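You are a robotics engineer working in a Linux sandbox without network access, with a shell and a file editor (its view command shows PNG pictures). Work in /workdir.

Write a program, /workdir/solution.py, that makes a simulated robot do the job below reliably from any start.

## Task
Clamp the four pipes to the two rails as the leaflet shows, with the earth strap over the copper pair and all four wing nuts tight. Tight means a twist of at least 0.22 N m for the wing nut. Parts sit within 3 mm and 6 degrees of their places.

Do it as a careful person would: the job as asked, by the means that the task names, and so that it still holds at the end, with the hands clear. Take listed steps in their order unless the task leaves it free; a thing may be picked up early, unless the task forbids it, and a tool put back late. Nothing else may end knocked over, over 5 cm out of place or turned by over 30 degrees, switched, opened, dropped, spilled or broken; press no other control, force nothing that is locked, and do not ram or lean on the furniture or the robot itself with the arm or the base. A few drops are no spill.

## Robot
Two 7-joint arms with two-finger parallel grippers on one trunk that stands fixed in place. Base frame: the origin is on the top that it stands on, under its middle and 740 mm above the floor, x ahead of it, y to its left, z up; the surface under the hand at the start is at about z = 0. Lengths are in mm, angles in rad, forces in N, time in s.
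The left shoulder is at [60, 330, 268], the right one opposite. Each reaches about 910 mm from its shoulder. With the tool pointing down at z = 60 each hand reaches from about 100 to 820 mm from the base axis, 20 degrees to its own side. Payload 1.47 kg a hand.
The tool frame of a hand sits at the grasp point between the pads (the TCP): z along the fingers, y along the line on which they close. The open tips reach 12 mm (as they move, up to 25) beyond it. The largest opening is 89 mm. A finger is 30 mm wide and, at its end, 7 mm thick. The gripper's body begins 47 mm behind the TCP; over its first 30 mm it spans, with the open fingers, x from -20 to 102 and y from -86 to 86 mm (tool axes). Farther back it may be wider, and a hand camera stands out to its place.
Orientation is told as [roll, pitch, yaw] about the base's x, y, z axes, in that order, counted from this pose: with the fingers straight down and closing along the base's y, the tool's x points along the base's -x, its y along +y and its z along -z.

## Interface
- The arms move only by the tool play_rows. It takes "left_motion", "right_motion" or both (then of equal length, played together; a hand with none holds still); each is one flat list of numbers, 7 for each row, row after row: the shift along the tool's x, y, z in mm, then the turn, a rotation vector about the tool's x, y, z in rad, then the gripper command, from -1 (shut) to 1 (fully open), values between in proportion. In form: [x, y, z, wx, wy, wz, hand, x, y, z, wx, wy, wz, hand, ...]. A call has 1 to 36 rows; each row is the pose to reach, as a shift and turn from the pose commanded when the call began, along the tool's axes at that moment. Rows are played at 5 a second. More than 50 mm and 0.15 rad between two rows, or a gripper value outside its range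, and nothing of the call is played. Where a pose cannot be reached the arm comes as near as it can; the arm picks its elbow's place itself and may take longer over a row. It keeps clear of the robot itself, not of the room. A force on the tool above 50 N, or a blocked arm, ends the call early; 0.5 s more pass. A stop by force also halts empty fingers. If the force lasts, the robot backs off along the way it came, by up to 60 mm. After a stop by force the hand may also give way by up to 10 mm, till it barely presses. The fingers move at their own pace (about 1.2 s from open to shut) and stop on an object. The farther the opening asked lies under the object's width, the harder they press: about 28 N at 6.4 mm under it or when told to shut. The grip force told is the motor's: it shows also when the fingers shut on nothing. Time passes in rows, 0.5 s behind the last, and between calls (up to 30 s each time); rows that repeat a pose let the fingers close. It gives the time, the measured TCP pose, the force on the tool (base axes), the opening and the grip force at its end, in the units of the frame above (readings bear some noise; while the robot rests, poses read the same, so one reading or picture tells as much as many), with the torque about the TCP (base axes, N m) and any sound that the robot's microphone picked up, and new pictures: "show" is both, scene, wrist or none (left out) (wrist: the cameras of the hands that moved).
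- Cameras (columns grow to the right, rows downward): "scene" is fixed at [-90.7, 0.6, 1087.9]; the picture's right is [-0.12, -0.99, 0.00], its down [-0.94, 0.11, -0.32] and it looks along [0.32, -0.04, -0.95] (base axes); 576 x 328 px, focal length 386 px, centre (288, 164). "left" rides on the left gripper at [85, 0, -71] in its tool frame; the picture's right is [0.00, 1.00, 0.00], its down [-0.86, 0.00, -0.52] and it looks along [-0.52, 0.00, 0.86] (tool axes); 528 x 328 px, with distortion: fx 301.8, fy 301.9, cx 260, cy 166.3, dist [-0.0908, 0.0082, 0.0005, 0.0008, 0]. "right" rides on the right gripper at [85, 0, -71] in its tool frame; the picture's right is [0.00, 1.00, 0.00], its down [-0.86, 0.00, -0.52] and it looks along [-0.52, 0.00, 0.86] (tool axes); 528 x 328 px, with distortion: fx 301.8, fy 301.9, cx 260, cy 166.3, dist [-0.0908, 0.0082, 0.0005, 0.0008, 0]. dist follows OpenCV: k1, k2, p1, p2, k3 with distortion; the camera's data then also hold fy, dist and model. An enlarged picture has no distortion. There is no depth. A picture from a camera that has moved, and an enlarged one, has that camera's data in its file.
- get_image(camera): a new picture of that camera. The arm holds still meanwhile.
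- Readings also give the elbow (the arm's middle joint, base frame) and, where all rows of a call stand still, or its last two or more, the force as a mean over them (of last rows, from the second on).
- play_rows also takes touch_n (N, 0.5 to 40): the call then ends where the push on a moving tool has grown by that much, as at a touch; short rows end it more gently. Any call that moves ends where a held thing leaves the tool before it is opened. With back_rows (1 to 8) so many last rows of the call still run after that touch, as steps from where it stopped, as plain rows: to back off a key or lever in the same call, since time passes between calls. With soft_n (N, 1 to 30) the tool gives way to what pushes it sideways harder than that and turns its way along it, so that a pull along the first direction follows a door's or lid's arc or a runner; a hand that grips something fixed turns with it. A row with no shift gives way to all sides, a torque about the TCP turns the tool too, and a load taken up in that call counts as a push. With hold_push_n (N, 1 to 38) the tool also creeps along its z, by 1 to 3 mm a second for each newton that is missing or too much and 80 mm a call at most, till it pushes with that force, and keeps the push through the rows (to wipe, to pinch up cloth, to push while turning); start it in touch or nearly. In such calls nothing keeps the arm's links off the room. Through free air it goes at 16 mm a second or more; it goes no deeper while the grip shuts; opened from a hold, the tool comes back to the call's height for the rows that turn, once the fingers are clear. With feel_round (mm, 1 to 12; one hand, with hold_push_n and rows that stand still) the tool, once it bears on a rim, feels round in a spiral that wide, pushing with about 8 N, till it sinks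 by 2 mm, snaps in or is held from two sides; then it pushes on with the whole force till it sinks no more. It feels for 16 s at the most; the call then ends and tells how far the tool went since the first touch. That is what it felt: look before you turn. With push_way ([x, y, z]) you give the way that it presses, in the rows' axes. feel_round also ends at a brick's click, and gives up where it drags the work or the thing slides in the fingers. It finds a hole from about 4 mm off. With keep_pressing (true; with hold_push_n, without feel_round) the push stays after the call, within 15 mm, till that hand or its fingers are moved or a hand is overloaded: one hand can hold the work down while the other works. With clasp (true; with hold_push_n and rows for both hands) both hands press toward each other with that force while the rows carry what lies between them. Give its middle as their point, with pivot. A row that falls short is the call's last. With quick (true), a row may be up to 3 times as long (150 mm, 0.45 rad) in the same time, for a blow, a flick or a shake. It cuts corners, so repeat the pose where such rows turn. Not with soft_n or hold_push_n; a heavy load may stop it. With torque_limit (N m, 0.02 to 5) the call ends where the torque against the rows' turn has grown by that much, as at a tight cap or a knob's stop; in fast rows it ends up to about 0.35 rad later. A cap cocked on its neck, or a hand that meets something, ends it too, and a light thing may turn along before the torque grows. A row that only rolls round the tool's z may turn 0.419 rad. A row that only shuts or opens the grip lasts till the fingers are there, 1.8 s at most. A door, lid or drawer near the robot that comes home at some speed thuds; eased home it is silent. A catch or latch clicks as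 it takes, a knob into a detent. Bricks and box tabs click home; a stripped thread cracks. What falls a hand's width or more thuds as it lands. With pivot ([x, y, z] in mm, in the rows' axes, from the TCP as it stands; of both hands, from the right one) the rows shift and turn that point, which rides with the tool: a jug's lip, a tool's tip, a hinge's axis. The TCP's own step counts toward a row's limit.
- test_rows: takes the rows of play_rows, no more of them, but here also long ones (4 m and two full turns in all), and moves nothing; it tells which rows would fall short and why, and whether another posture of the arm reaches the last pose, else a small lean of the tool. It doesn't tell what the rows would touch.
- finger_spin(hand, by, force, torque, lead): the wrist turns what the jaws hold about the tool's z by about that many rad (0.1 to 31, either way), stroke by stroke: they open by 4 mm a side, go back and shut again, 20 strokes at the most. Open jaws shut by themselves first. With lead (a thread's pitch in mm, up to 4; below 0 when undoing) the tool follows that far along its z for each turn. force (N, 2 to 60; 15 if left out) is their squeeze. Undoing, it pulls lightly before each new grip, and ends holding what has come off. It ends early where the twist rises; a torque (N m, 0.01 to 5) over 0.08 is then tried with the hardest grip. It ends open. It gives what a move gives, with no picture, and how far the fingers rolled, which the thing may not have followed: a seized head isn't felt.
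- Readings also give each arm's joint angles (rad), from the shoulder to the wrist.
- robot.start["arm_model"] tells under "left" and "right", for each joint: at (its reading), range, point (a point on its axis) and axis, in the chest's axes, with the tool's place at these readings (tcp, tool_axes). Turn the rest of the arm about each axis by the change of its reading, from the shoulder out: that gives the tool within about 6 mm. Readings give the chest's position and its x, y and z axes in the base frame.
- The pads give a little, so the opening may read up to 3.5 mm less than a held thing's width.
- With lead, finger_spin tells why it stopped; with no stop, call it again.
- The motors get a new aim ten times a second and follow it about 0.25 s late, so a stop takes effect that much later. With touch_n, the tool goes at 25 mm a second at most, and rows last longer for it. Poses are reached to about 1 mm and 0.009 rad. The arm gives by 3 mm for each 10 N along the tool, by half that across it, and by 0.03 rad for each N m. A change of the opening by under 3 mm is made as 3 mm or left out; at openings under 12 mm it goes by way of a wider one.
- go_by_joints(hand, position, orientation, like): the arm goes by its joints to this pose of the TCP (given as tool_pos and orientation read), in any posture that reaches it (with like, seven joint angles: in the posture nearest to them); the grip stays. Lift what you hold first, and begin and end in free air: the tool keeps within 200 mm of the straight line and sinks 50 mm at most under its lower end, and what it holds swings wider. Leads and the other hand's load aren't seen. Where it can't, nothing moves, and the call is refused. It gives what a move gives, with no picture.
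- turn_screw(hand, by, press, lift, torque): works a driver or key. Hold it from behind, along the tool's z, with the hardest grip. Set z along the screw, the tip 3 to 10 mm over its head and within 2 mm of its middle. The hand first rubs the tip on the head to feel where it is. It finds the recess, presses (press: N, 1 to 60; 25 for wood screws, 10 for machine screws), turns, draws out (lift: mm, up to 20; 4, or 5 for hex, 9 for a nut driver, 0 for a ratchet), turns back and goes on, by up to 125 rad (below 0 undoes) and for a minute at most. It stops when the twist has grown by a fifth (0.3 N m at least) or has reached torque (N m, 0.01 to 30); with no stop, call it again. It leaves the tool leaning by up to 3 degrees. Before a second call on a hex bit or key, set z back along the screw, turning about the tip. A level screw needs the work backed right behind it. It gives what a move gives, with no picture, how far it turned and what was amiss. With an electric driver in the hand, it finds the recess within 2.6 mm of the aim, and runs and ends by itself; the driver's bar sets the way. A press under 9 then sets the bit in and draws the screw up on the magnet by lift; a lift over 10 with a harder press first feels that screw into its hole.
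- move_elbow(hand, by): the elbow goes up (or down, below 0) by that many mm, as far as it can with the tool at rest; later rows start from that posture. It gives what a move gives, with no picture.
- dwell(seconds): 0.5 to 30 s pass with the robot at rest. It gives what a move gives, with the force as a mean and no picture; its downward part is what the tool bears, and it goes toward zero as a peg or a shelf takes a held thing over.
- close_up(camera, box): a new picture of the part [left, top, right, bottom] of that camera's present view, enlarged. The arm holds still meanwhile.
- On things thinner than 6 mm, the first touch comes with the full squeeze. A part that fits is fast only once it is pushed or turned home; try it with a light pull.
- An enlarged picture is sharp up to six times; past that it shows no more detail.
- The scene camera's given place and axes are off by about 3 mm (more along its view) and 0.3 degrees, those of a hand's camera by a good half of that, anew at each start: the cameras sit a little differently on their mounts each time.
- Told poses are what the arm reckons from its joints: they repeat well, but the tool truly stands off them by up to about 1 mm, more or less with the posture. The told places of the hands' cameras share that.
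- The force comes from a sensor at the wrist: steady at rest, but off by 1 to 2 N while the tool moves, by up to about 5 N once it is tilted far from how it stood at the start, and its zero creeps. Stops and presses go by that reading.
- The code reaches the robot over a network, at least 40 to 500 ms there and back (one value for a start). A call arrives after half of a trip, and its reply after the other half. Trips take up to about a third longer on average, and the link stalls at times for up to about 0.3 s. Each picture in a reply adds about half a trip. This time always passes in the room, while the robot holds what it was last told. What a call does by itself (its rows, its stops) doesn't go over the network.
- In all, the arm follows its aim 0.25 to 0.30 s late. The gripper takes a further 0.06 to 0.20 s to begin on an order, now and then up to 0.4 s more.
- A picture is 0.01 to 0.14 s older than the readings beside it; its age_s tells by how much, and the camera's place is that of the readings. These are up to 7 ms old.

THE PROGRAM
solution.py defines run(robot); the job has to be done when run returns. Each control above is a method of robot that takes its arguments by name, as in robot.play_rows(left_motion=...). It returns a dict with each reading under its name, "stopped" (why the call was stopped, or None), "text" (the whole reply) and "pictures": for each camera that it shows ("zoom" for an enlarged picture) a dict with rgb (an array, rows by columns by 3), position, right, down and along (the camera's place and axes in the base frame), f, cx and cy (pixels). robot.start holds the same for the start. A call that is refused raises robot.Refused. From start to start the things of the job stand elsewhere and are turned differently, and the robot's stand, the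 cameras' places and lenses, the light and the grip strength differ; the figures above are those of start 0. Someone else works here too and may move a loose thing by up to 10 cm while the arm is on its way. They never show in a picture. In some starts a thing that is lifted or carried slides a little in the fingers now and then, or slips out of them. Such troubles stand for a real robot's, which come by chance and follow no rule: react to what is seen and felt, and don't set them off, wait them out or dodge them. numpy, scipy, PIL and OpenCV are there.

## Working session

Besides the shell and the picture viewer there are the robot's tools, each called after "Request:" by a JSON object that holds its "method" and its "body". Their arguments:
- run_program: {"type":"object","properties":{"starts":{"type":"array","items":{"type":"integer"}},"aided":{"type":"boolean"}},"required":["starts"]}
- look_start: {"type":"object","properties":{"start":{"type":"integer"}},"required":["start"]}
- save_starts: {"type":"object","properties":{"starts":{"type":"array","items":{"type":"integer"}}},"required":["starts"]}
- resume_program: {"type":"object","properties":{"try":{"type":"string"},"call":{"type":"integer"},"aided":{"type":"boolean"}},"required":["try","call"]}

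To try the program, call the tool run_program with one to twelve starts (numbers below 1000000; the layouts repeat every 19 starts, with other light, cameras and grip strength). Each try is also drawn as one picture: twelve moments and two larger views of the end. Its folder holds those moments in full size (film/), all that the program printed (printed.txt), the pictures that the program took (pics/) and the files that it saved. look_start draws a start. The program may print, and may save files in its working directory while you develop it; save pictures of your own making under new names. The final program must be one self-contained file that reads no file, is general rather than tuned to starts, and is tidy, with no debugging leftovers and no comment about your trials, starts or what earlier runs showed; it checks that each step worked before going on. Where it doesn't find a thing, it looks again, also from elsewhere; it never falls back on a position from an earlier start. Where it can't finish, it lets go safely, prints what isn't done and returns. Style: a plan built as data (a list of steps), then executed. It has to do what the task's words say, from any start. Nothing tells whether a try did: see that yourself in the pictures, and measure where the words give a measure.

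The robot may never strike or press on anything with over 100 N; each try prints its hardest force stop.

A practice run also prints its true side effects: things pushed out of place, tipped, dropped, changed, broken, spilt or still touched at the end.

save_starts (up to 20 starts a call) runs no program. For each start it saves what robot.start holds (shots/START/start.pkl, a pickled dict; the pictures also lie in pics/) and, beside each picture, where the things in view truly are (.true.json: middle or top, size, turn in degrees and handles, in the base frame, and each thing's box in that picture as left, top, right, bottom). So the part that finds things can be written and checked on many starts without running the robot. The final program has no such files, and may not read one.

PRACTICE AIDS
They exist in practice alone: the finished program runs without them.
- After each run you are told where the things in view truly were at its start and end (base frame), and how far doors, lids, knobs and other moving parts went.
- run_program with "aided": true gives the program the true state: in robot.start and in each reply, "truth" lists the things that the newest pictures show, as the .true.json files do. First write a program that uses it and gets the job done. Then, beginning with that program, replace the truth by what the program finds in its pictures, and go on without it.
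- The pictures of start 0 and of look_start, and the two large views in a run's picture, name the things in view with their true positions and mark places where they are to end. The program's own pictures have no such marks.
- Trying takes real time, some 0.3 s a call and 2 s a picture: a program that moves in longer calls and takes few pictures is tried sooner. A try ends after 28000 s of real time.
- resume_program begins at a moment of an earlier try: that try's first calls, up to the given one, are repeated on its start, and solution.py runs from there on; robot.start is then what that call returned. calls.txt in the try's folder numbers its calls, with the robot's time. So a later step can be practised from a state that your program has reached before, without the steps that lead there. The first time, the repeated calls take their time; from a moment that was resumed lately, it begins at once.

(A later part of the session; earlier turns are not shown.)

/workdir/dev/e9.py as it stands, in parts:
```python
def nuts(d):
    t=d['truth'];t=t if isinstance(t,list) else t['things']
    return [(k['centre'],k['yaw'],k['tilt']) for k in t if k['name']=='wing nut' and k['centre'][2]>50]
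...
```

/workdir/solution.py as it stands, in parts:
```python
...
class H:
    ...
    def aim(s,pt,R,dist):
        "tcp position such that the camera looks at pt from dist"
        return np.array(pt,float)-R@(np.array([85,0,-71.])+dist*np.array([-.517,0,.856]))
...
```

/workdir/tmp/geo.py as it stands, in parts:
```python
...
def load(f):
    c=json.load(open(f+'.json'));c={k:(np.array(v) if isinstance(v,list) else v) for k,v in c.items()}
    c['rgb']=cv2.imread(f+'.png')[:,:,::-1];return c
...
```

```bash
cd /workdir && cat dev/e10.py && cat tmp/lst.py tmp/geo.py tmp/grid.py tmp/last.sh && python3 tmp/lst.py | head -150
```

```text
def run(robot):
    L=H(robot,'left');R=H(robot,'right')
    def view(h,y,yaw):
        Rm=down(yaw,31);p=h.aim([330,y,0],Rm,440)
        try: J(h,p,Rm)
        except robot.Refused as e: print('refused',h.side,y,yaw);return
        print(h.q)
        robot.get_image(camera=h.side)
        for b in ([0,0,288,179],[240,0,528,179],[0,149,288,328],[240,149,528,328]): robot.close_up(camera=h.side,box=b)
    for h,s in ((L,1),(R,-1)):
        if h.p[2]<330: h.go([h.p[0],h.p[1],340],say=False)
    J(L,[150,720,350],down(257))
    view(R,-800,90);view(R,-480,90);view(R,-160,-90)
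    J(R,[150,-720,350],down(103))
    view(L,160,90);view(L,480,-90)
import json
for s in range(19):
    th={}
    for c in ['scene','left','right']:
        for t in json.load(open(f'shots/{s}/pics/000_{c}.true.json'))['things']:
            th[(t['name'],tuple(t['centre']))]=t
    print('--',s,len(th))
    print('   '+'; '.join(f"{k[0].replace('clamp ','')} {[int(v) for v in k[1]]} y{t['yaw']:.0f} t{t['tilt']}" for k,t in sorted(th.items())))
    for k,t in th.items():
        ex={a:b for a,b in t.items() if a not in('name','centre','size','yaw','tilt','foot_top_z','box')}
        if ex: print(k,ex)
import json,numpy as np,cv2
np.set_printoptions(precision=2,suppress=True,linewidth=200)
def load(f):
    c=json.load(open(f+'.json'));c={k:(np.array(v) if isinstance(v,list) else v) for k,v in c.items()}
    c['rgb']=cv2.imread(f+'.png')[:,:,::-1];return c
def ray(c,u,v):
    x,y=(u-c['cx'])/c['f'],(v-c['cy'])/c.get('fy',c['f'])
    if 'dist' in c:
        x,y=cv2.undistortPoints(np.array([[[x,y]]],float),np.eye(3),c['dist'])[0,0]
    d=c['along']+x*c['right']+y*c['down'];return c['position'],d/np.linalg.norm(d)
def onz(c,u,v,z):
    o,d=ray(c,u,v);return o+d*(z-o[2])/d[2]
def tri(rs):
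    A=sum(np.eye(3)-np.outer(d,d) for o,d in rs);b=sum((np.eye(3)-np.outer(d,d))@o for o,d in rs)
    p=np.linalg.solve(A,b);return p,np.array([np.linalg.norm(np.cross(p-o,d)) for o,d in rs])
import sys,cv2,numpy as np
# grid.py out cols scale files...
out,cols,sc=sys.argv[1],int(sys.argv[2]),float(sys.argv[3])
ims=[]
for f in sys.argv[4:]:
    im=cv2.imread(f); im=cv2.resize(im,None,fx=sc,fy=sc,interpolation=cv2.INTER_CUBIC)
    cv2.putText(im,f.split('/')[-1][:-4],(4,14),0,0.45,(0,255,255),1); ims.append(im)
H=max(i.shape[0] for i in ims);W=max(i.shape[1] for i in ims)
ims=[cv2.copyMakeBorder(i,0,H-i.shape[0],0,W-i.shape[1],0) for i in ims]
while len(ims)%cols: ims.append(np.zeros_like(ims[0]))
cv2.imwrite(out,np.vstack([np.hstack(ims[i:i+cols]) for i in range(0,len(ims),cols)]))
#!/bin/bash
# last.sh [n lines] [cols]
cd /workdir; rm -f tmp/g.png; D=$(ls -d runs/* | tail -1); echo $D; tail -${1:-40} $D/printed.txt | cut -c1-${3:-240}; ls $D/pics/*zoom*.png >/dev/null 2>&1 && python3 tmp/grid.py tmp/g.png ${2:-4} 0.75 $D/pics/*zoom*.png
-- 0 16
   cold copper pipe [340, 253, 17] y-90 t90; earth strap [180, 234, 10] y-71 t0; hot copper pipe [340, 203, 17] y-90 t90; large saddle [177, -467, 14] y122 t0; large saddle [248, -374, 14] y-88 t0; large top [374, -441, 13] y-74 t0; large top [442, -229, 13] y57 t0; small saddle [145, -122, 11] y8 t0; small saddle [230, -254, 11] y99 t0; small top [41, -119, 11] y77 t0; small top [332, -246, 11] y52 t0; waste pipe [340, 308, 22] y-90 t90; waste pipe [340, 369, 22] y-90 t90; wing nut [29, -238, 7] y116 t100; wing nut [421, 158, 7] y-168 t100; wing nut [451, 27, 7] y34 t100
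-- 1 15
   cold copper pipe [340, 453, 17] y-90 t90; earth strap [143, 450, 10] y166 t0; hot copper pipe [340, 403, 17] y-90 t90; large saddle [383, -41, 14] y112 t0; large saddle [452, -278, 14] y135 t0; large top [253, -107, 13] y117 t0; large top [564, -143, 13] y-96 t0; leaflet [633, 221, 133] y-80 t0; small saddle [86, -111, 11] y77 t0; small saddle [116, 172, 11] y14 t0; small top [116, 45, 11] y92 t0; small top [469, -119, 11] y47 t0; waste pipe [340, 508, 22] y-90 t90; waste pipe [340, 569, 22] y-90 t90; wing nut [139, 249, 7] y-74 t100
-- 2 16
   cold copper pipe [340, 453, 17] y-90 t90; earth strap [141, 485, 10] y-66 t0; hot copper pipe [340, 403, 17] y-90 t90; large saddle [309, -302, 14] y-31 t0; large saddle [441, -56, 14] y108 t0; large top [426, -242, 13] y120 t0; large top [610, -132, 13] y-8 t0; small saddle [153, 9, 11] y77 t0; small saddle [219, -183, 11] y-22 t0; small top [286, -32, 11] y51 t0; small top [540, -45, 11] y-38 t0; waste pipe [340, 508, 22] y-90 t90; waste pipe [340, 569, 22] y-90 t90; wing nut [109, 167, 7] y28 t100; wing nut [170, 112, 7] y152 t100; wing nut [191, 257, 7] y-173 t100
-- 3 16
   cold copper pipe [340, 253, 17] y-90 t90; earth strap [72, 144, 10] y-104 t0; hot copper pipe [340, 203, 17] y-90 t90; large saddle [179, -456, 14] y165 t0; large saddle [208, -319, 14] y15 t0; large top [439, -400, 13] y132 t0; large top [543, -322, 13] y-77 t0; small saddle [178, -170, 11] y-100 t0; small saddle [361, -427, 11] y-91 t0; small top [106, -33, 11] y27 t0; small top [474, -243, 11] y-82 t0; waste pipe [340, 308, 22] y-90 t90; waste pipe [340, 369, 22] y-90 t90; wing nut [199, -78, 7] y-53 t100; wing nut [309, 151, 7] y-65 t100; wing nut [444, 159, 7] y16 t100
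-- 4 16
   cold copper pipe [340, 453, 17] y-90 t90; earth strap [99, 559, 10] y-8 t0; hot copper pipe [340, 403, 17] y-90 t90; large saddle [140, -26, 14] y-99 t0; large saddle [334, -250, 14] y-114 t0; large top [403, -199, 13] y-85 t0; large top [527, -92, 13] y-22 t0; leaflet [643, 188, 133] y-86 t0; small saddle [86, 109, 11] y177 t0; small top [186, -203, 11] y-86 t0; small top [244, -19, 11] y97 t0; waste pipe [340, 508, 22] y-90 t90; waste pipe [340, 569, 22] y-90 t90; wing nut [76, 222, 7] y93 t100; wing nut [174, 133, 7] y62 t100; wing nut [468, 254, 7] y159 t100
-- 5 16
   cold copper pipe [340, 353, 17] y-90 t90; earth strap [150, 248, 10] y-4 t0; hot copper pipe [340, 303, 17] y-90 t90; large saddle [103, -153, 14] y-60 t0; large saddle [251, -381, 14] y-97 t0; large top [380, -107, 13] y170 t0; large top [407, -324, 13] y108 t0; small saddle [94, 88, 11] y179 t0; small saddle [238, -129, 11] y-36 t0; small top [143, -33, 11] y-49 t0; small top [614, -203, 11] y-65 t0; waste pipe [340, 408, 22] y-90 t90; waste pipe [340, 469, 22] y-90 t90; wing nut [35, 176, 7] y-54 t100; wing nut [135, 175, 7] y30 t100; wing nut [447, 4, 7] y-2 t100
-- 6 16
   cold copper pipe [290, 3, 17] y-90 t90; earth strap [160, -255, 10] y92 t0; hot copper pipe [290, -47, 17] y-90 t90; large saddle [41, -680, 14] y-102 t0; large saddle [485, -520, 14] y-168 t0; large top [213, -565, 13] y-123 t0; large top [487, -668, 13] y62 t0; small saddle [363, -620, 11] y82 t0; small saddle [389, -518, 11] y96 t0; small top [62, -457, 11] y32 t0; small top [242, -729, 11] y-28 t0; waste pipe [290, 58, 22] y-90 t90; waste pipe [290, 119, 22] y-90 t90; wing nut [136, -16, 7] y125 t100; wing nut [154, -144, 7] y-10 t100; wing nut [405, -253, 6] y178 t110
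-- 7 16
   cold copper pipe [340, 353, 17] y-90 t90; earth strap [171, 489, 10] y73 t0; hot copper pipe [340, 303, 17] y-90 t90; large saddle [149, -141, 14] y99 t0; large saddle [233, -318, 14] y-91 t0; large top [297, -244, 13] y99 t0; large top [404, -266, 13] y23 t0; small saddle [112, -30, 11] y10 t0; small saddle [523, -280, 11] y-125 t0; small top [395, -168, 11] y168 t0; small top [440, -98, 11] y-151 t0; waste pipe [340, 408, 22] y-90 t90; waste pipe [340, 469, 22] y-90 t90; wing nut [129, 39, 7] y33 t100; wing nut [166, 364, 7] y126 t100; wing nut [290, -111, 7] y130 t100
-- 8 16
   cold copper pipe [340, 153, 17] y-90 t90; earth strap [124, 112, 10] y136 t0; hot copper pipe [340, 103, 17] y-90 t90; large saddle [220, -391, 14] y154 t0; large saddle [582, -450, 14] y40 t0; large top [327, -359, 13] y-75 t0; large top [415, -409, 13] y-99 t0; leaflet [641, -96, 133] y-90 t0; lock bolt [278, -814, 32] y-90 t0; small saddle [196, -202, 11] y-94 t0; small saddle [421, -578, 11] y156 t0; small top [281, -536, 11] y137 t0; small top [450, -301, 11] y-29 t0; waste pipe [340, 208, 22] y-90 t90; waste pipe [340, 269, 22] y-90 t90; wing nut [42, -230, 7] y-128 t100
-- 9 16
   cold copper pipe [340, 453, 17] y-90 t90; earth strap [148, 487, 10] y-133 t0; hot copper pipe [340, 403, 17] y-90 t90; large saddle [203, -288, 14] y175 t0; large saddle [209, -2, 14] y-7 t0; large top [354, -140, 13] y-79 t0; large top [495, -170, 13] y11 t0; leaflet [614, 103, 133] y-91 t0; small saddle [111, 103, 11] y-77 t0; small saddle [180, 115, 11] y111 t0; small top [104, -141, 11] y-32 t0; small top [222, -105, 11] y-35 t0; waste pipe [340, 508, 22] y-90 t90; waste pipe [340, 569, 22] y-90 t90; wing nut [421, -97, 7] y-130 t100; wing nut [476, 219, 7] y-172 t100
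-- 10 16
   cold copper pipe [340, 203, 17] y-90 t90; hot copper pipe [340, 153, 17] y-90 t90; large saddle [207, -379, 14] y-131 t0; large saddle [264, -515, 14] y126 t0; large top [410, -421, 13] y-86 t0; large top [540, -326, 13] y-127 t0; leaflet [648, -43, 133] y-85 t0; small saddle [424, -291, 11] y22 t0; small top [310, -393, 11] y-138 t0; small top [324, -285, 11] y-54 t0; waste pipe [340, 258, 22] y-90 t90; waste pipe [340, 319, 22] y-90 t90; wing nut [83, -146, 7] y8 t100; wing nut [125, -59, 7] y17 t100; wing nut [460, -89, 7] y76 t100; wing nut [488, 11, 7] y100 t100
-- 11 16
   cold copper pipe [340, 453, 17] y-90 t90; earth strap [201, 350, 10] y86 t0; hot copper pipe [340, 403, 17] y-90 t90; large saddle [120, -75, 14] y45 t0; large saddle [219, -116, 14] y-62 t0; large top [378, -174, 13] y-41 t0; large top [495, -96, 13] y-104 t0; small saddle [308, 5, 11] y-33 t0; small top [216, -286, 11] y44 t0; small top [413, -72, 11] y-53 t0; waste pipe [340, 508, 22] y-90 t90; waste pipe [340, 569, 22] y-90 t90; wing nut [143, 127, 7] y95 t100; wing nut [170, 492, 7] y36 t100; wing nut [467, 338, 7] y95 t100; wing nut [479, 108, 7] y112 t100
-- 12 16
   cold copper pipe [340, 153, 17] y-90 t90; earth strap [82, 180, 10] y-18 t0; hot copper pipe [340, 103, 17] y-90 t90; large saddle [253, -359, 14] y-89 t0; large saddle [254, -457, 14] y-26 t0; large top [115, -436, 13] y31 t0; large top [565, -404, 13] y79 t0; leaflet [608, -18, 133] y-92 t0; lock bolt [212, -814, 32] y-90 t0; small saddle [318, -321, 11] y-72 t0; small saddle [440, -332, 11] y-50 t0; small top [299, -592, 11] y-13 t0; small top [465, -187, 11] y104 t0; waste pipe [340, 208, 22] y-90 t90; waste pipe [340, 269, 22] y-90 t90; wing nut [85, -118, 7] y1 t100
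-- 13 16
   cold copper pipe [340, 453, 17] y-90 t90; earth strap [168, 447, 10] y-112 t0; hot copper pipe [340, 403, 17] y-90 t90; large saddle [69, -106, 14] y92 t0; large saddle [239, 40, 14] y137 t0; large top [359, -183, 13] y-52 t0; large top [472, -258, 13] y116 t0; small saddle [54, 153, 11] y65 t0; small saddle [181, 208, 11] y-59 t0; small top [142, -212, 11] y126 t0; small top [400, -53, 11] y59 t0; waste pipe [340, 508, 22] y-90 t90; waste pipe [340, 569, 22] y-90 t90; wing nut [297, -71, 7] y72 t100; wing nut [459, 33, 7] y141 t100; wing nut [464, 316, 7] y-40 t100
-- 14 16
   cold copper pipe [340, 53, 17] y-90 t90; hot copper pipe [340, 3, 17] y-90 t90; large saddle [186, -558, 14] y-50 t0; large saddle [250, -690, 14] y-144 t0; large top [368, -510, 13] y-53 t0; large top [424, -658, 13] y-39 t0; small saddle [204, -448, 11] y99 t0; small saddle [377, -429, 11] y-3 t0; small top [46, -604, 11] y65 t0; small top [477, -558, 11] y96 t0; waste pipe [340, 108, 22] y-90 t90; waste pipe [340, 169, 22] y-90 t90; wing nut [110, -179, 7] y-23 t100; wing nut [200, -38, 7] y-27 t100; wing nut [454, -160, 7] y-31 t100; wing nut [470, -383, 7] y149 t100
-- 15 16
   cold copper pipe [340, -147, 17] y-90 t90; hot copper pipe [340, -197, 17] y-90 t90; large saddle [53, -579, 14] y72 t0; large saddle [203, -727, 14] y-104 t0; large top [112, -740, 13] y100 t0; large top [393, -755, 13] y123 t0; small saddle [172, -565, 11] y-75 t0; small saddle [293, -674, 11] y134 t0; small top [456, -611, 11] y-94 t0; small top [575, -762, 11] y-63 t0; waste pipe [340, -92, 22] y-90 t90; waste pipe [340, -31, 22] y-90 t90; wing nut [150, -381, 7] y9 t100; wing nut [193, -450, 7] y-154 t100; wing nut [204, -295, 7] y-124 t100; wing nut [233, -389, 7] y22 t100
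-- 16 16
   cold copper pipe [340, -47, 17] y-90 t90; hot copper pipe [340, -97, 17] y-90 t90; large saddle [53, -540, 14] y-118 t0; large saddle [65, -689, 14] y171 t0; large top [321, -733, 13] y-143 t0; large top [466, -543, 13] y-81 t0; lock bolt [212, -1014, 32] y-90 t0; small saddle [183, -528, 11] y-35 t0; small saddle [351, -621, 11] y-119 t0; small top [342, -523, 11] y72 t0; small top [528, -652, 11] y-107 t0; waste pipe [340, 8, 22] y-90 t90; waste pipe [340, 69, 22] y-90 t90; wing nut [105, -444, 7] y9 t100; wing nut [480, -283, 7] y-156 t100; wing nut [483, -377, 7] y-50 t100
-- 17 15
   cold copper pipe [340, -147, 17] y-90 t90; earth strap [175, -62, 10] y-74 t0; hot copper pipe [340, -197, 17] y-90 t90; large saddle [57, -519, 14] y-43 t0; large saddle [329, -795, 14] y110 t0; large top [158, -835, 13] y-68 t0; large top [426, -888, 13] y-26 t0; small saddle [226, -641, 11] y-19 t0; small saddle [453, -598, 11] y4 t0; small top [311, -684, 11] y-106 t0; small top [465, -743, 11] y-166 t0; waste pipe [340, -92, 22] y-90 t90; waste pipe [340, -31, 22] y-90 t90; wing nut [79, -739, 7] y-66 t100; wing nut [229, -515, 7] y55 t100
-- 18 16
   cold copper pipe [340, 53, 17] y-90 t90; earth strap [74, 149, 10] y106 t0; hot copper pipe [340, 3, 17] y-90 t90; large saddle [226, -406, 14] y-45 t0; large saddle [274, -531, 14] y104 t0; large top [366, -603, 13] y153 t0; large top [522, -549, 13] y97 t0; small saddle [80, -181, 11] y-139 t0; small saddle [212, -173, 11] y66 t0; small top [367, -466, 11] y119 t0; small top [484, -654, 11] y-87 t0; waste pipe [340, 108, 22] y-90 t90; waste pipe [340, 169, 22] y-90 t90; wing nut [36, -464, 7] y143 t100; wing nut [194, -90, 7] y-22 t100; wing nut [267, -44, 7] y169 t100
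```

View /workdir/start0/pics/000_scene.png

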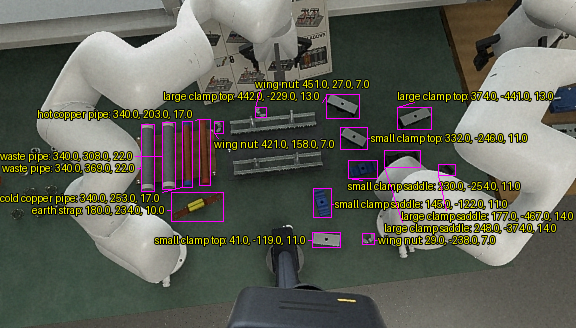

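```bash
cd /workdir && ls runs/019_start19/pics | head -70 && cat runs/019_start19/pics/002_right.json | head -50; python3 tmp/grid.py tmp/g.png 3 1.0 $(ls runs/019_start19/pics/*_right.png runs/019_start19/pics/*_left.png | sort)
```

```text
000_left.json
000_left.png
000_right.json
000_right.png
000_scene.json
000_scene.png
004_right.json
004_right.png
005_zoom.json
005_zoom.png
006_zoom.json
006_zoom.png
007_zoom.json
007_zoom.png
008_zoom.json
008_zoom.png
010_right.json
010_right.png
011_zoom.json
011_zoom.png
013_zoom.json
013_zoom.png
014_zoom.json
014_zoom.png
015_zoom.json
015_zoom.png
018_right.json
018_right.png
019_zoom.json
019_zoom.png
020_zoom.json
020_zoom.png
021_zoom.json
021_zoom.png
022_zoom.json
022_zoom.png
026_left.json
026_left.png
027_zoom.json
027_zoom.png
028_zoom.json
028_zoom.png
029_zoom.json
029_zoom.png
030_zoom.json
030_zoom.png
033_left.json
033_left.png
034_zoom.json
034_zoom.png
035_zoom.json
035_zoom.png
036_zoom.json
036_zoom.png
037_zoom.json
037_zoom.pngcat: runs/019_start19/pics/002_right.json: No such file or directory
```

View /workdir/tmp/g.png

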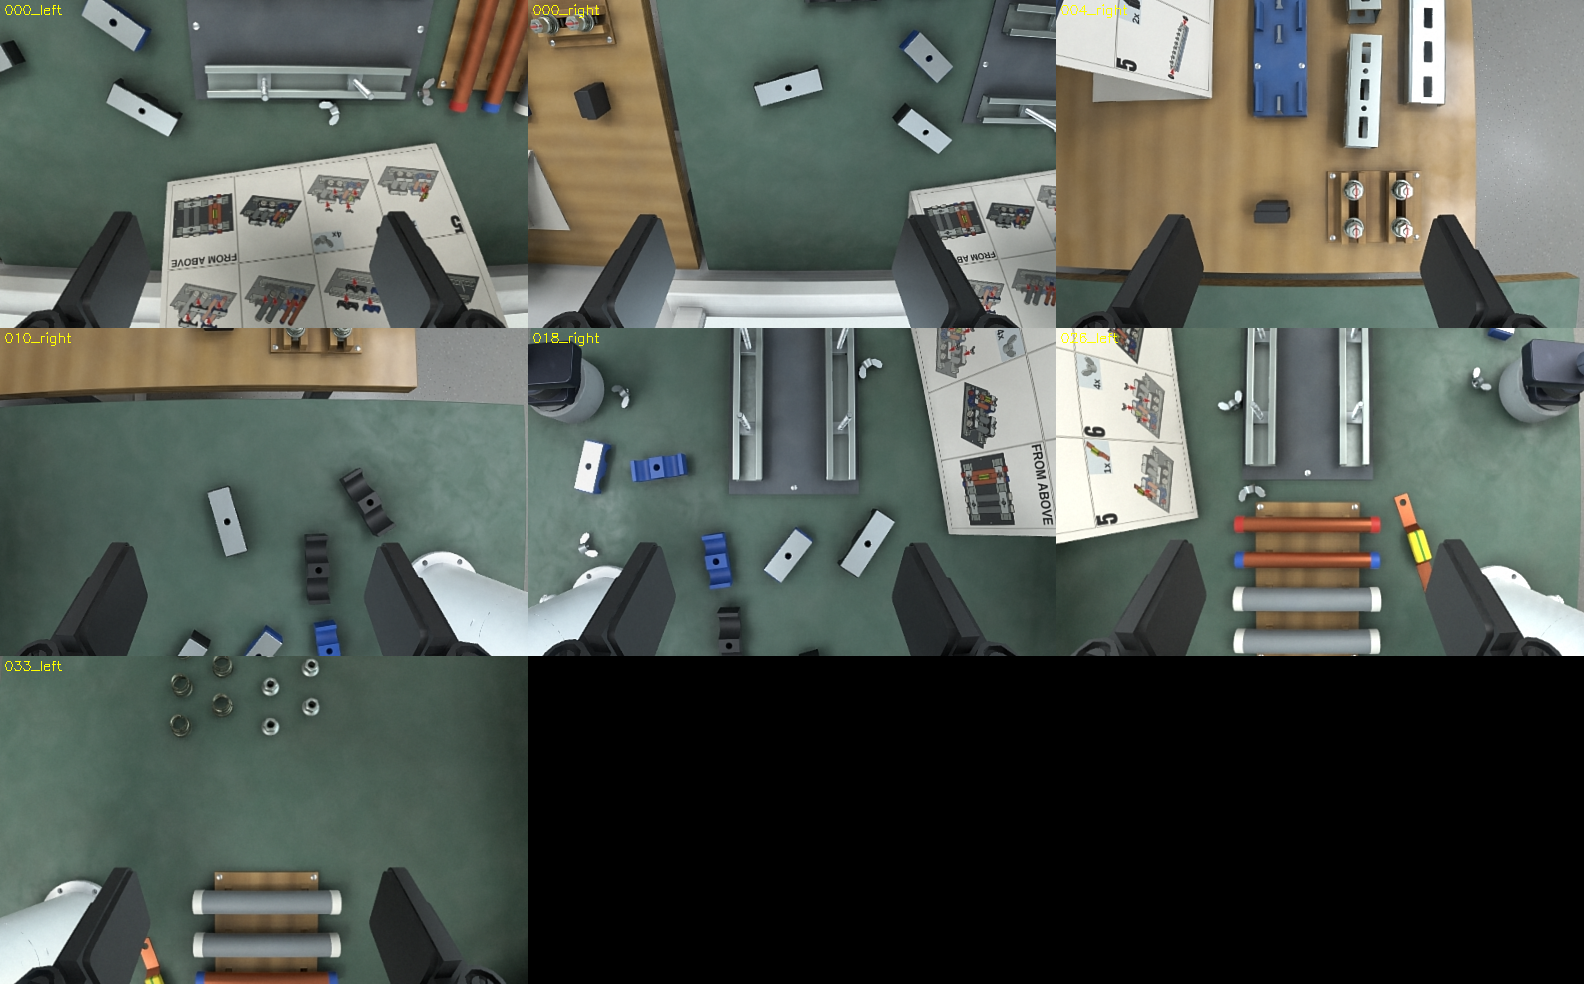

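```bash
cd /workdir && cat runs/019_start19/pics/005_zoom.json; echo; python3 - <<'E'
import json,pickle,cv2
print(cv2.imread('runs/019_start19/pics/005_zoom.png').shape)
d=pickle.load(open('shots/1/start.pkl','rb'))
print(d.keys()); print(json.dumps(d['arm_model']['left']))
for t in json.load(open('shots/1/pics/000_scene.true.json'))['things']:
    print(t['name'],t['size'],t['yaw'],t.get('foot_top_z'))
E
cat runs/019_start19/calls.txt | head -12
```

```text
{"position": [329.8, -801.7, 439.5], "right": [-1.0, 0.0045, -0.0039], "down": [0.0045, 1.0, 0.005], "along": [0.0039, 0.005, -1.0], "f": 495.6, "cx": 479.7, "cy": 306.1, "age_s": 0.03}
(328, 528, 3)
dict_keys(['stopped', 'text', 'clock', 'left_tool_pos', 'left_orientation', 'left_ft_force', 'left_torque', 'left_opening', 'left_finger_force', 'left_joint angles', 'left_elbow', 'right_tool_pos', 'right_orientation', 'right_ft_force', 'right_torque', 'right_opening', 'right_finger_force', 'right_joint angles', 'right_elbow', 'chest position', 'chest axes', 'pictures', 'arm_model'])
{"at": [-0.45501, -0.25412, 0.1604, 2.00503, 0.03997, 1.38666, 2.83721], "range": [[-3.05433, 3.05433], [-2.02458, 2.05949], [-3.05433, 3.05433], [-0.05236, 3.15905], [-3.05433, 3.05433], [-1.65806, 3.10669], [-3.05433, 3.05433]], "point": [[60.0, 330.0, 0.0], [60.0, 330.0, 0.0], [-6.2, 297.6, 283.6], [42.6, 312.1, 296.7], [378.0, 415.2, 310.4], [378.0, 415.2, 310.4], [450.5, 438.3, 213.5]], "axis": [[0.0, 0.0, -1.0], [-0.4394, 0.8983, 0.0], [0.2258, 0.1105, -0.9679], [-0.295, 0.9547, 0.0401], [-0.9373, -0.2973, 0.1821], [-0.3022, 0.9533, 0.0009], [-0.0007, -0.0012, 1.0]], "slides": [false, false, false, false, false, false, false], "tcp": [450.6, 438.5, 63.7], "tool_axes": [[-1.0, -0.0026, -0.0008], [-0.0026, 1.0, 0.0012], [0.0007, 0.0012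, -1.0]]}
small clamp saddle [76.0, 30.0, 22.0] 14.0 [0.0, 22.0]
small clamp top [76.0, 30.0, 21.0] 92.0 [0.0, 21.0]
hot copper pipe [22.0, 22.0, 200.0] -90.0 [5.0, 28.0]
small clamp saddle [76.0, 30.0, 22.0] 77.0 [0.0, 22.0]
small clamp top [76.0, 30.0, 21.0] 47.0 [0.0, 21.0]
cold copper pipe [22.0, 22.0, 200.0] -90.0 [5.0, 28.0]
large clamp saddle [96.0, 30.0, 27.0] 112.0 [0.0, 27.0]
large clamp top [96.0, 30.0, 26.0] -96.0 [0.0, 26.0]
waste pipe [32.0, 32.0, 200.0] -90.0 [5.0, 39.0]
large clamp saddle [96.0, 30.0, 27.0] 135.0 [0.0, 27.0]
large clamp top [96.0, 30.0, 26.0] 117.0 [0.0, 26.0]
waste pipe [32.0, 32.0, 200.0] -90.0 [5.0, 39.0]
earth strap [152.0, 22.0, 20.0] 166.0 [0.0, 20.0]
wing nut [39.0, 17.0, 21.0] -74.0 [-4.0, 17.0]
leaflet [420.0, 193.0, 265.0] -80.0 [0.0, 265.0]
1 4.1 s go_by_joints
2 6.8 s go_by_joints
3 7.1 s get_image
4 7.5 s close_up
5 8.0 s close_up
6 8.6 s close_up
7 9.0 s close_up
8 11.2 s go_by_joints
9 11.5 s get_image
10 12.0 s close_up
11 12.5 s close_up
12 13.0 s close_up
```

```bash
mkdir -p /workdir/src && cd /workdir && cat > src/a_core.py <<'E'
"""Clamp four pipes to two rails: saddles, pipes, tops, earth strap, wing nuts.

Lengths are in mm and angles in degrees unless a name says otherwise. A pose is a 4 x 4 matrix.
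"""
from dataclasses import dataclass, field
from itertools import product

import cv2
import numpy as np
from scipy.spatial.transform import Rotation

# ---------------------------------------------------------------------------------------------
# Poses
# ---------------------------------------------------------------------------------------------


def pose(position=(0, 0, 0), axes=np.eye(3)):
    matrix = np.eye(4)
    matrix[:3, :3], matrix[:3, 3] = axes, position
    return matrix


def shift(x=0.0, y=0.0, z=0.0):
    return pose((x, y, z))


def turn(axis, angle):
    return pose(axes=Rotation.from_euler(axis, angle, degrees=True).as_matrix())


def nudge(six):
    """The pose of a shift and a rotation vector (rad)."""
    return pose(six[:3], Rotation.from_rotvec(six[3:]).as_matrix())


def inverse(matrix):
    return pose(-matrix[:3, :3].T @ matrix[:3, 3], matrix[:3, :3].T)


def moved(matrix, points):
    return np.asarray(points) @ np.swapaxes(matrix[..., :3, :3], -1, -2) + (
        matrix[:3, 3] if matrix.ndim == 2 else matrix[..., None, :3, 3])


def between(a, b):
    """Shift and rotation vector (rad) that lead from pose a to pose b, in a's axes."""
    step = inverse(a) @ b
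    return np.r_[step[:3, 3], Rotation.from_matrix(step[:3, :3]).as_rotvec()]


def distance(a, b):
    return float(np.linalg.norm(a[:3, 3] - b[:3, 3]))


def angle_between(a, b):
    return float(np.degrees(np.linalg.norm(between(a, b)[3:])))


def heading(matrix):
    return float(np.degrees(np.arctan2(matrix[1, 0], matrix[0, 0])))


def unit(vectors):
    return vectors / (np.linalg.norm(vectors, axis=-1, keepdims=True) + 1e-12)


def downward(position, bearing, pitch=0.0):
    """Tool pose with the fingers down, the camera toward bearing and the camera tipped up by pitch."""
    return shift(*position) @ turn('z', bearing) @ turn('y', -pitch) @ turn('x', 180)


class Trouble(Exception):
    """A step didn't work."""


E
cat > src/b_kin.py <<'E'
# ---------------------------------------------------------------------------------------------
# Kinematics
# ---------------------------------------------------------------------------------------------


class Chain:
    """Forward and inverse kinematics of one arm, for many postures at once."""

    def __init__(self, start, side):
        model = start['arm_model'][side]
        chest = pose(start['chest position'], np.array(start['chest axes'], float).T)
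        self.at, self.limits = np.array(model['at']), np.array(model['range'])
        self.points = moved(chest, model['point'])
        self.axes = unit(np.array(model['axis']) @ chest[:3, :3].T)
        self.tool = chest @ pose(model['tcp'], Rotation.from_matrix(np.array(model['tool_axes']).T).as_matrix())
        self.skew = np.cross(np.eye(3)[None], self.axes[:, None])
        self.shoulder = self.points[0]

    def forward(self, joints):
        """Tool poses, and a point and the axis of each joint."""
        count = len(joints)
        axes, offset = np.tile(np.eye(3), (count, 1, 1)), np.zeros((count, 3))
        points, directions = np.empty((count, 7, 3)), np.empty((count, 7, 3))
        for i, skew in enumerate(self.skew):
            points[:, i], directions[:, i] = axes @ self.points[i] + offset, axes @ self.axes[i]
            angle = (joints[:, i] - self.at[i])[:, None, None]
            axes = axes @ (np.eye(3) + np.sin(angle) * skew + (1 - np.cos(angle)) * (skew @ skew))
            offset = points[:, i] - axes @ self.points[i]
        tools = np.tile(np.eye(4), (count, 1, 1))
        tools[:, :3, :3], tools[:, :3, 3] = axes @ self.tool[:3, :3], axes @ self.tool[:3, 3] + offset
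        return tools, points, directions

    def solve(self, goals, seeds=None):
        """Postures with the elbow up that reach the goals, and which of them do."""
        goals = np.asarray(goals)
        if seeds is None:
            wrist = goals[:, :3, 3] - 247 * goals[:, :3, 2] - self.shoulder
            seeds = np.tile([0, 0, 0, 2.0, 0, 1.1, 0], (len(goals), 1))
            seeds[:, 0] = np.arctan2(wrist[:, 1], wrist[:, 0]) * np.sign(self.axes[0, 2])
        joints = np.array(seeds, float)
        for _ in range(30):
            tools, points, directions = self.forward(joints)
            twist = Rotation.from_matrix(goals[:, :3, :3] @ tools[:, :3, :3].transpose(0, 2, 1)).as_rotvec()
            error = np.c_[(goals[:, :3, 3] - tools[:, :3, 3]) / 200, twist]
            if np.abs(error).max() < 1e-4:
                break
            jacobian = np.concatenate([np.cross(directions, tools[:, None, :3, 3] - points) / 200, directions], 2)
            jacobian[:, 2] = 0
            square = jacobian.transpose(0, 2, 1) @ jacobian + 2e-3 * np.eye(6)
            step = (jacobian @ np.linalg.solve(square, error[..., None]))[..., 0]
            step[:, 6] += np.where(np.abs(step[:, :6]).max(1) > 0.3, 0, 0)
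            joints += step * np.minimum(1, 0.5 / (np.abs(step).max(1, keepdims=True) + 1e-9))
            joints[:, :6] = np.clip(joints[:, :6], self.limits[:6, 0], self.limits[:6, 1])
            joints[:, 6] = (joints[:, 6] + np.pi) % (2 * np.pi) - np.pi
        within = np.abs(joints[:, 6]) < self.limits[6, 1] - 0.05
        return joints, (np.linalg.norm(error, axis=1) < 3e-3) & within


E
sed -i '/step\[:, 6\] += np.where/d' src/b_kin.py
cat > src/c_arm.py <<'E'
# ---------------------------------------------------------------------------------------------
# One arm with its gripper and camera
# ---------------------------------------------------------------------------------------------

FULL_OPENING = 88.8
LEVEL = turn('y', 180)
CAMERA = pose((85, 0, -71), np.array([[0, 1, 0], [-0.856, 0, -0.517], [-0.517, 0, 0.856]]).T)
CAMERA[:3, :3] = Rotation.from_matrix(CAMERA[:3, :3]).as_matrix()
CAMERA_PITCH, CAMERA_FOCAL, CAMERA_SIZE = 31.1, 301.8, np.array([528, 328])
CAMERA_CENTRE = np.array([260, 166.3])


def tip_length(opening):
    """How far the finger tips reach beyond the TCP."""
    return np.sqrt(55 ** 2 - (opening / 2 - 8.93) ** 2) - 30.04


class Picture:
    """A picture without distortion, with the pose of its camera and of the tool that carries it."""

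    def __init__(self, data, tool, opening, mount=np.eye(4)):
        axes = Rotation.from_matrix(np.array([data['right'], data['down'], data['along']]).T).as_matrix()
        self.rgb = np.ascontiguousarray(data['rgb'][..., :3])
        self.told, self.tool, self.opening = pose(data['position'], axes), tool, opening
        self.camera = self.told @ mount
        self.focal, self.centre = data['f'], np.array([data['cx'], data['cy']]) - 0.5
        self.size = np.array(self.rgb.shape[1::-1])

    @property
    def eye(self):
        return self.camera[:3, 3]

    def local(self, points):
        return (points - self.eye) @ self.camera[:3, :3]

    def pixels(self, points):
        local = self.local(points)
        return self.focal * local[..., :2] / np.maximum(local[..., 2:], 1) + self.centre

    def rays(self, pixels):
        flat = (np.asarray(pixels, float) - self.centre) / self.focal
        return np.concatenate([flat, np.ones_like(flat[..., :1])], -1) @ self.camera[:3, :3].T

    def at_height(self, pixels, height):
        rays = self.rays(pixels)
        return self.eye + rays * (height - self.eye[2]) / rays[..., 2:]

    def contains(self, pixels, margin=0):
        return np.all((pixels >= margin) & (pixels <= self.size - 1 - margin), -1)


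class Arm:
    def __init__(self, robot, side):
        self.robot, self.side, self.chain = robot, side, Chain(robot.start, side)
        self.mount = np.eye(4)
        self.read(robot.start)
        self.aim, self.grip = self.tool, FULL_OPENING

    def read(self, reply):
        def own(name):
            return reply[f'{self.side}_{name}']
        self.tool = pose(own('tool_pos'), Rotation.from_euler('xyz', own('orientation')).as_matrix()) @ LEVEL
        self.joints, self.opening = np.array(own('joint angles')), own('opening')
        self.force, self.torque = np.array(own('ft_force')), np.array(own('torque'))
        return reply

    def rows(self, path, grip):
        command = float(np.clip(2 * grip / FULL_OPENING - 1, -1, 1))
        return {f'{self.side}_motion': [float(v) for goal in path for v in (*between(self.aim, goal), command)]}

    def jump(self, goal, like):
        """Go by the joints; tells whether the robot found a way."""
        angles = Rotation.from_matrix((goal @ LEVEL)[:3, :3]).as_euler('xyz')
        try:
            reply = self.read(self.robot.go_by_joints(
                hand=self.side, position=goal[:3, 3].tolist(), orientation=angles.tolist(), like=list(map(float, like))))
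        except self.robot.Refused:
            return False
        arrived = not reply['stopped'] and distance(self.tool, goal) < 4
        self.aim = goal if arrived else self.tool
        return arrived

    def play(self, path, **options):
        """Play poses as rows; tells why the robot stopped, or None."""
        for first in range(0, len(path), 36):
            part = path[first:first + 36]
            reply = self.read(self.robot.play_rows(**self.rows(part, self.grip), **options))
            stop = reply['stopped'] or ('out of reach' if 'out of reach' in reply['text'] else None)
            self.aim = self.tool if stop or 'hold_push_n' in options else part[-1]
            if stop:
                return stop
        return None

    def line(self, goal, step=45.0, start=None):
        """Poses along the straight way to the goal."""
        start = self.aim if start is None else start
        way = between(start, goal)
        count = int(max(1, np.ceil(np.linalg.norm(way[:3]) / step), np.ceil(np.linalg.norm(way[3:]) / 0.14)))
        return [start @ nudge(way * (i + 1) / count) for i in range(count)]

    def go(self, goal, step=45.0, **options):
        return self.play(self.line(goal, step), **options)

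    def set_grip(self, opening):
        self.grip = opening
        return self.play([self.aim])

    def photo(self, box=(0, 0, *CAMERA_SIZE)):
        reply = self.read(self.robot.close_up(camera=self.side, box=[int(v) for v in box]))
        return Picture(reply['pictures']['zoom'], self.tool, self.opening, self.mount)

    def photo_of(self, points, margin):
        """An enlarged picture that holds the points, with a margin in mm."""
        local = moved(inverse(self.tool @ CAMERA), points)
        flat = local[:, :2] / local[:, 2:]
        flat = flat * (1 - 0.085 * np.minimum(1.2, (flat ** 2).sum(1, keepdims=True)))
        low, high = CAMERA_FOCAL * flat.min(0) + CAMERA_CENTRE, CAMERA_FOCAL * flat.max(0) + CAMERA_CENTRE
        size = high - low + 2 * margin * CAMERA_FOCAL / local[:, 2].mean()
        size = CAMERA_SIZE * np.clip((size / CAMERA_SIZE).max(), 1 / 6, 1)
        corner = np.clip((low + high - size) / 2, 0, CAMERA_SIZE - size)
        return self.photo(np.round([*corner, *(corner + size)]))


def viewpoint(target, bearing, reach, pitch=CAMERA_PITCH, above=0.0):
    """Tool pose from which the camera sees the target at that distance, so many degrees above the picture's middle."""
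    tool = downward((0, 0, 0), bearing, pitch)
    seen = moved(tool @ CAMERA @ turn('x', above), [0, 0, reach])
    return shift(*(np.asarray(target) - seen)) @ tool


E
cat > dev/d1.py <<'E'
import pickle
def run(robot):
    arms={s:Arm(robot,s) for s in ('left','right')}
    L,R=arms['left'],arms['right']
    data=[];truth={}
    orig=robot.close_up
    last={}
    def go(a,g):
        q,ok=a.chain.solve([g])
        return ok[0] and a.jump(g,q[0])
    def shot(a,tag,box=None,pts=None,margin=0):
        class Rb:
            pass
        p=a.photo(box) if box is not None else a.photo_of(pts,margin)
        tr=a.reply.get('truth') or []
        if isinstance(tr,dict): tr=tr.get('things',tr)
        for t in tr: truth[(t['name'],tuple(t['centre']))]=t
        data.append(dict(tag=tag,side=a.side,pic=a.reply['pictures']['zoom'],tool=a.tool,opening=a.opening,q=a.joints))
    rd=Arm.read
    def read(self,reply):
        self.reply=reply;return rd(self,reply)
    Arm.read=read
    park={'left':downward((130,700,380),79),'right':downward((130,-700,380),-79)}
    for a in (L,R):
        if a.aim[2,3]<340: a.go(shift(z=350-a.aim[2,3])@a.aim)
    print(go(L,park['left']))
    for a,ys in ((R,(-100,-350,-600,-850)),(L,(150,400,650))):
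        for y in ys:
            b=90 if y>a.chain.shoulder[1] else -90
            ok=False
            for b in (b,-b):
                if go(a,viewpoint((320,y,0),b,450,pitch=21,above=10)): ok=True;break
            print(a.side,y,b,ok,a.joints.round(2))
            if not ok: continue
            shot(a,f'full{y}',(0,0,528,328))
            for box in ((0,0,330,215),(198,0,528,215)): shot(a,f'survey{y}',box)
        go(a,park[a.side])
    hot=[t for t in truth.values() if t['name'].startswith('hot')][0]['centre']
    pc=np.array([hot[0],hot[1]-213,30])
    for a in (L,R):
        if np.linalg.norm(pc[:2]-a.chain.shoulder[:2])>660: continue
        az=np.degrees(np.arctan2(*(pc-a.chain.shoulder)[1::-1]))
        for db,pitch,reach in ((-120,10,330),(-40,25,300),(40,0,330),(130,15,300)):
            g=viewpoint(pc,az+db,reach,pitch=pitch,above=8)
            if g[2,3]<170 or not go(a,g): print('no cal',a.side,db);continue
            shot(a,f'cal{db}',(40,0,488,278))
        go(a,park[a.side])
    for a in (L,R):
        n=0
        for t in list(truth.values()):
            c=np.array(t['centre'],float)
            if not any(k in t['name'] for k in ('wing nut','clamp','earth strap')) or c[1]<pc[1]-540: continue
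            d=[np.linalg.norm(c[:2]-b.chain.shoulder[:2]) for b in (L,R)]
            best=int(np.argmin([abs(x-400) for x in d]))
            if (L,R)[best] is not a: continue
            if 'clamp' in t['name'] and (int(c[0])+int(c[1]))%2: continue
            az=np.degrees(np.arctan2(*(c-a.chain.shoulder)[1::-1]))
            for db in (90,-90,130,-130,0):
                g=viewpoint(c,az+db,300,pitch=15,above=5)
                if g[0,3]<470 and go(a,g):
                    shot(a,'close '+t['name'],pts=c[None],margin=max(t['size'])/2+12);data[-1]['thing']=t;break
            else: print('no view',t['name'],c)
        go(a,park[a.side])
    pickle.dump(dict(data=data,truth=list(truth.values()),start={k:v for k,v in robot.start.items() if k!='pictures'}),open('data.pkl','wb'))
    print(len(data),len(truth))
E
cat src/a_core.py src/b_kin.py src/c_arm.py dev/d1.py > solution.py && python3 -c "import solution"
```

```text
(no output)
```

Request:
{"method": "run_program", "body": {"starts": [6], "aided": true}}

```text
start 6: the program crashed; ended at 10 s after 3 calls; force stops 0; side effects: none; picture: runs/020_start6/film.png
truly, at the start (base frame, mm): small clamp saddle middle [363.0, -620.0, 11.0], turned 82.0 degrees; small clamp top middle [242.0, -729.0, 11.0], turned -28.0 degrees; hot copper pipe middle [290.0, -47.0, 17.0], turned -90.0 degrees; small clamp saddle middle [389.0, -518.0, 11.0], turned 96.0 degrees; small clamp top middle [62.0, -457.0, 11.0], turned 32.0 degrees; cold copper pipe middle [290.0, 3.0, 17.0], turned -90.0 degrees; large clamp saddle middle [41.0, -680.0, 14.0], turned -102.0 degrees; large clamp top middle [213.0, -565.0, 13.0], turned -123.0 degrees; waste pipe middle [290.0, 58.0, 22.0], turned -90.0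 degrees; large clamp saddle middle [485.0, -520.0, 14.0], turned -168.0 degrees; large clamp top middle [487.0, -668.0, 13.0], turned 62.0 degrees; waste pipe middle [290.0, 119.0, 22.0], turned -90.0 degrees; earth strap middle [160.0, -255.0, 10.0], turned 92.0 degrees; wing nut middle [154.0, -144.0, 7.0], turned -10.0 degrees; wing nut middle [405.0, -253.0, 6.0], turned 178.0 degrees; wing nut middle [136.0, -16.0, 7.0], turned 125.0 degrees
truly, at the end (base frame, mm): small clamp saddle middle [363.0, -620.0, 11.0], turned 82.0 degrees; small clamp top middle [242.0, -729.0, 11.0], turned -28.0 degrees; hot copper pipe middle [290.0, -47.0, 17.0], turned -90.0 degrees; small clamp saddle middle [389.0, -518.0, 11.0], turned 96.0 degrees; cold copper pipe middle [290.0, 3.0, 17.0], turned -90.0 degrees; large clamp top middle [213.0, -565.0, 13.0], turned -123.0 degrees; waste pipe middle [290.0, 58.0, 22.0], turned -90.0 degrees; large clamp saddle middle [485.0, -520.0, 14.0], turned -168.0 degrees; large clamp top middle [487.0, -668.0, 13.0], turned 62.0 degrees; waste pipe middle [290.0, 119.0, 22.0], turned -90.0 degrees; earth strap middle [160.0, -255.0, 10.0], turned 92.0 degrees; wing nut middle [154.0, -144.0, 7.0], turned -10.0 degrees; wing nut middle [405.0, -253.0, 6.0], turned 178.0 degrees; wing nut middle [136.0, -16.0, 7.0], turned 125.0 degrees; wing nut middle [291.0, -97.0, 6.0], turned 168.0 degrees; leaflet middle [552.0, -247.0, 133.0], turned -86.0 degrees
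True
right -100 90 True [ 0.36 -0.7  -0.01  2.35  0.34  1.37 -1.26]
Traceback (most recent call last):
  File "solution.py", line 297, in run
    shot(a,f'full{y}',(0,0,528,328))
    ~~~~^^^^^^^^^^^^^^^^^^^^^^^^^^^^
  File "solution.py", line 276, in shot
    p=a.photo(box) if box is not None else a.photo_of(pts,margin)
      ~~~~~~~^^^^^
  File "solution.py", line 241, in photo
    reply = self.read(self.robot.close_up(camera=self.side, box=[int(v) for v in box]))
  File "solution.py", line 283, in read
    self.reply=reply;return rd(self,reply)
                            ~~^^^^^^^^^^^^
  File "solution.py", line 194, in read
    self.tool = pose(own('tool_pos'), Rotation.from_euler('xyz', own('orientation')).as_matrix()) @ LEVEL
                     ~~~^^^^^^^^^^^^
  File "solution.py", line 193, in own
    return reply[f'{self.side}_{name}']
           ~~~~~^^^^^^^^^^^^^^^^^^^^^^^
KeyError: 'right_tool_pos'
```

```bash
cd /workdir && python3 - <<'E'
import pickle,numpy as np
exec(open('src/a_core.py').read()); exec(open('src/b_kin.py').read()); exec(open('src/c_arm.py').read())
np.set_printoptions(precision=4,suppress=True)
A=[]
for s in range(19):
    d=pickle.load(open(f'shots/{s}/start.pkl','rb'))
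    for side in('left','right'):
        p=d['pictures'][side]
        T=pose(d[side+'_tool_pos'],Rotation.from_euler('xyz',d[side+'_orientation']).as_matrix())@LEVEL
        C=pose(p['position'],Rotation.from_matrix(np.array([p['right'],p['down'],p['along']]).T).as_matrix())
        A.append(inverse(T)@C)
A=np.array(A);print(A.mean(0),A.std(0)); print(np.degrees(np.arctan2(-A.mean(0)[0,2],A.mean(0)[2,2])))
E
```

```text
[[ -0.0005  -0.8557  -0.5174  85.1677]
 [  1.      -0.0003  -0.0004   0.0511]
 [  0.0002  -0.5174   0.8557 -70.8478]
 [  0.       0.       0.       1.    ]] [[0.001  0.0005 0.0008 0.3392]
 [0.     0.0009 0.0011 0.3343]
 [0.001  0.0008 0.0005 0.4092]
 [0.     0.     0.     0.    ]]
31.15981251542682
```

```bash
cd /workdir && python3 - <<'E'
import re
s=open('src/c_arm.py').read()
s=s.replace("""        reply = self.read(self.robot.close_up(camera=self.side, box=[int(v) for v in box]))
""","""        reply = self.robot.close_up(camera=self.side, box=[int(v) for v in box])
        self.reply = reply
""")
open('src/c_arm.py','w').write(s)
s=open('dev/d1.py').read()
s=s.replace("tool=a.tool,","tool=a.tool,aim=a.aim,")
open('dev/d1.py','w').write(s)
E
cat src/a_core.py src/b_kin.py src/c_arm.py dev/d1.py > solution.py
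```

```text
(no output)
```

Request:
{"method": "run_program", "body": {"starts": [6], "aided": true}}

```text
start 6: the program ran to its end; ended at 106 s after 62 calls; force stops 0; side effects: none; picture: runs/021_start6/film.png
truly, at the start (base frame, mm): small clamp saddle middle [363.0, -620.0, 11.0], turned 82.0 degrees; small clamp top middle [242.0, -729.0, 11.0], turned -28.0 degrees; hot copper pipe middle [290.0, -47.0, 17.0], turned -90.0 degrees; small clamp saddle middle [389.0, -518.0, 11.0], turned 96.0 degrees; small clamp top middle [62.0, -457.0, 11.0], turned 32.0 degrees; cold copper pipe middle [290.0, 3.0, 17.0], turned -90.0 degrees; large clamp saddle middle [41.0, -680.0, 14.0], turned -102.0 degrees; large clamp top middle [213.0, -565.0, 13.0], turned -123.0 degrees; waste pipe middle [290.0, 58.0, 22.0], turned -90.0 degrees; large clamp saddle middle [485.0, -520.0, 14.0], turned -168.0 degrees; large clamp top middle [487.0, -668.0, 13.0], turned 62.0 degrees; waste pipe middle [290.0, 119.0, 22.0], turned -90.0 degrees; earth strap middle [160.0, -255.0, 10.0], turned 92.0 degrees; wing nut middle [154.0, -144.0, 7.0], turned -10.0 degrees; wing nut middle [405.0, -253.0, 6.0], turned 178.0 degrees; wing nut middle [136.0, -16.0, 7.0], turned 125.0 degrees
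truly, at the end (base frame, mm): small clamp saddle middle [363.0, -620.0, 11.0], turned 82.0 degrees; small clamp top middle [242.0, -729.0, 11.0], turned -28.0 degrees; hot copper pipe middle [290.0, -47.0, 17.0], turned -90.0 degrees; small clamp saddle middle [389.0, -518.0, 11.0], turned 96.0 degrees; small clamp top middle [62.0, -457.0, 11.0], turned 32.0 degrees; cold copper pipe middle [290.0, 3.0, 17.0], turned -90.0 degrees; large clamp saddle middle [41.0, -680.0, 14.0], turned -102.0 degrees; large clamp top middle [213.0, -565.0, 13.0], turned -123.0 degrees; waste pipe middle [290.0, 58.0, 22.0], turned -90.0 degrees; large clamp saddle middle [485.0, -520.0, 14.0], turned -168.0 degrees; large clamp top middle [487.0, -668.0, 13.0], turned 62.0 degrees; waste pipe middle [290.0, 119.0, 22.0], turned -90.0 degrees; earth strap middle [160.0, -255.0, 10.0], turned 92.0 degrees; wing nut middle [154.0, -144.0, 7.0], turned -10.0 degrees; wing nut middle [405.0, -253.0, 6.0], turned 178.0 degrees; wing nut middle [136.0, -16.0, 7.0], turned 125.0 degrees
True
right -100 90 True [ 0.36 -0.7  -0.01  2.35  0.34  1.37 -1.26]
right -350 -90 True [ 0.44 -0.64  0.    2.26 -0.33  1.68  2.  ]
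right -600 -90 True [-0.49 -0.64  0.    2.32 -0.33  1.3   1.15]
right -850 -90 True [-0.94 -0.05 -0.05  1.84 -0.23  1.06  0.67]
left 150 -90 True [ 0.17 -0.74 -0.01  2.36  0.36  1.46 -1.43]
left 400 90 True [ 0.28 -0.71 -0.    2.31 -0.35  1.64  1.84]
left 650 90 True [-0.62 -0.55 -0.01  2.27 -0.31  1.22  1.02]
no cal left 130
no view earth strap [ 160. -255.   10.]
32 16
```

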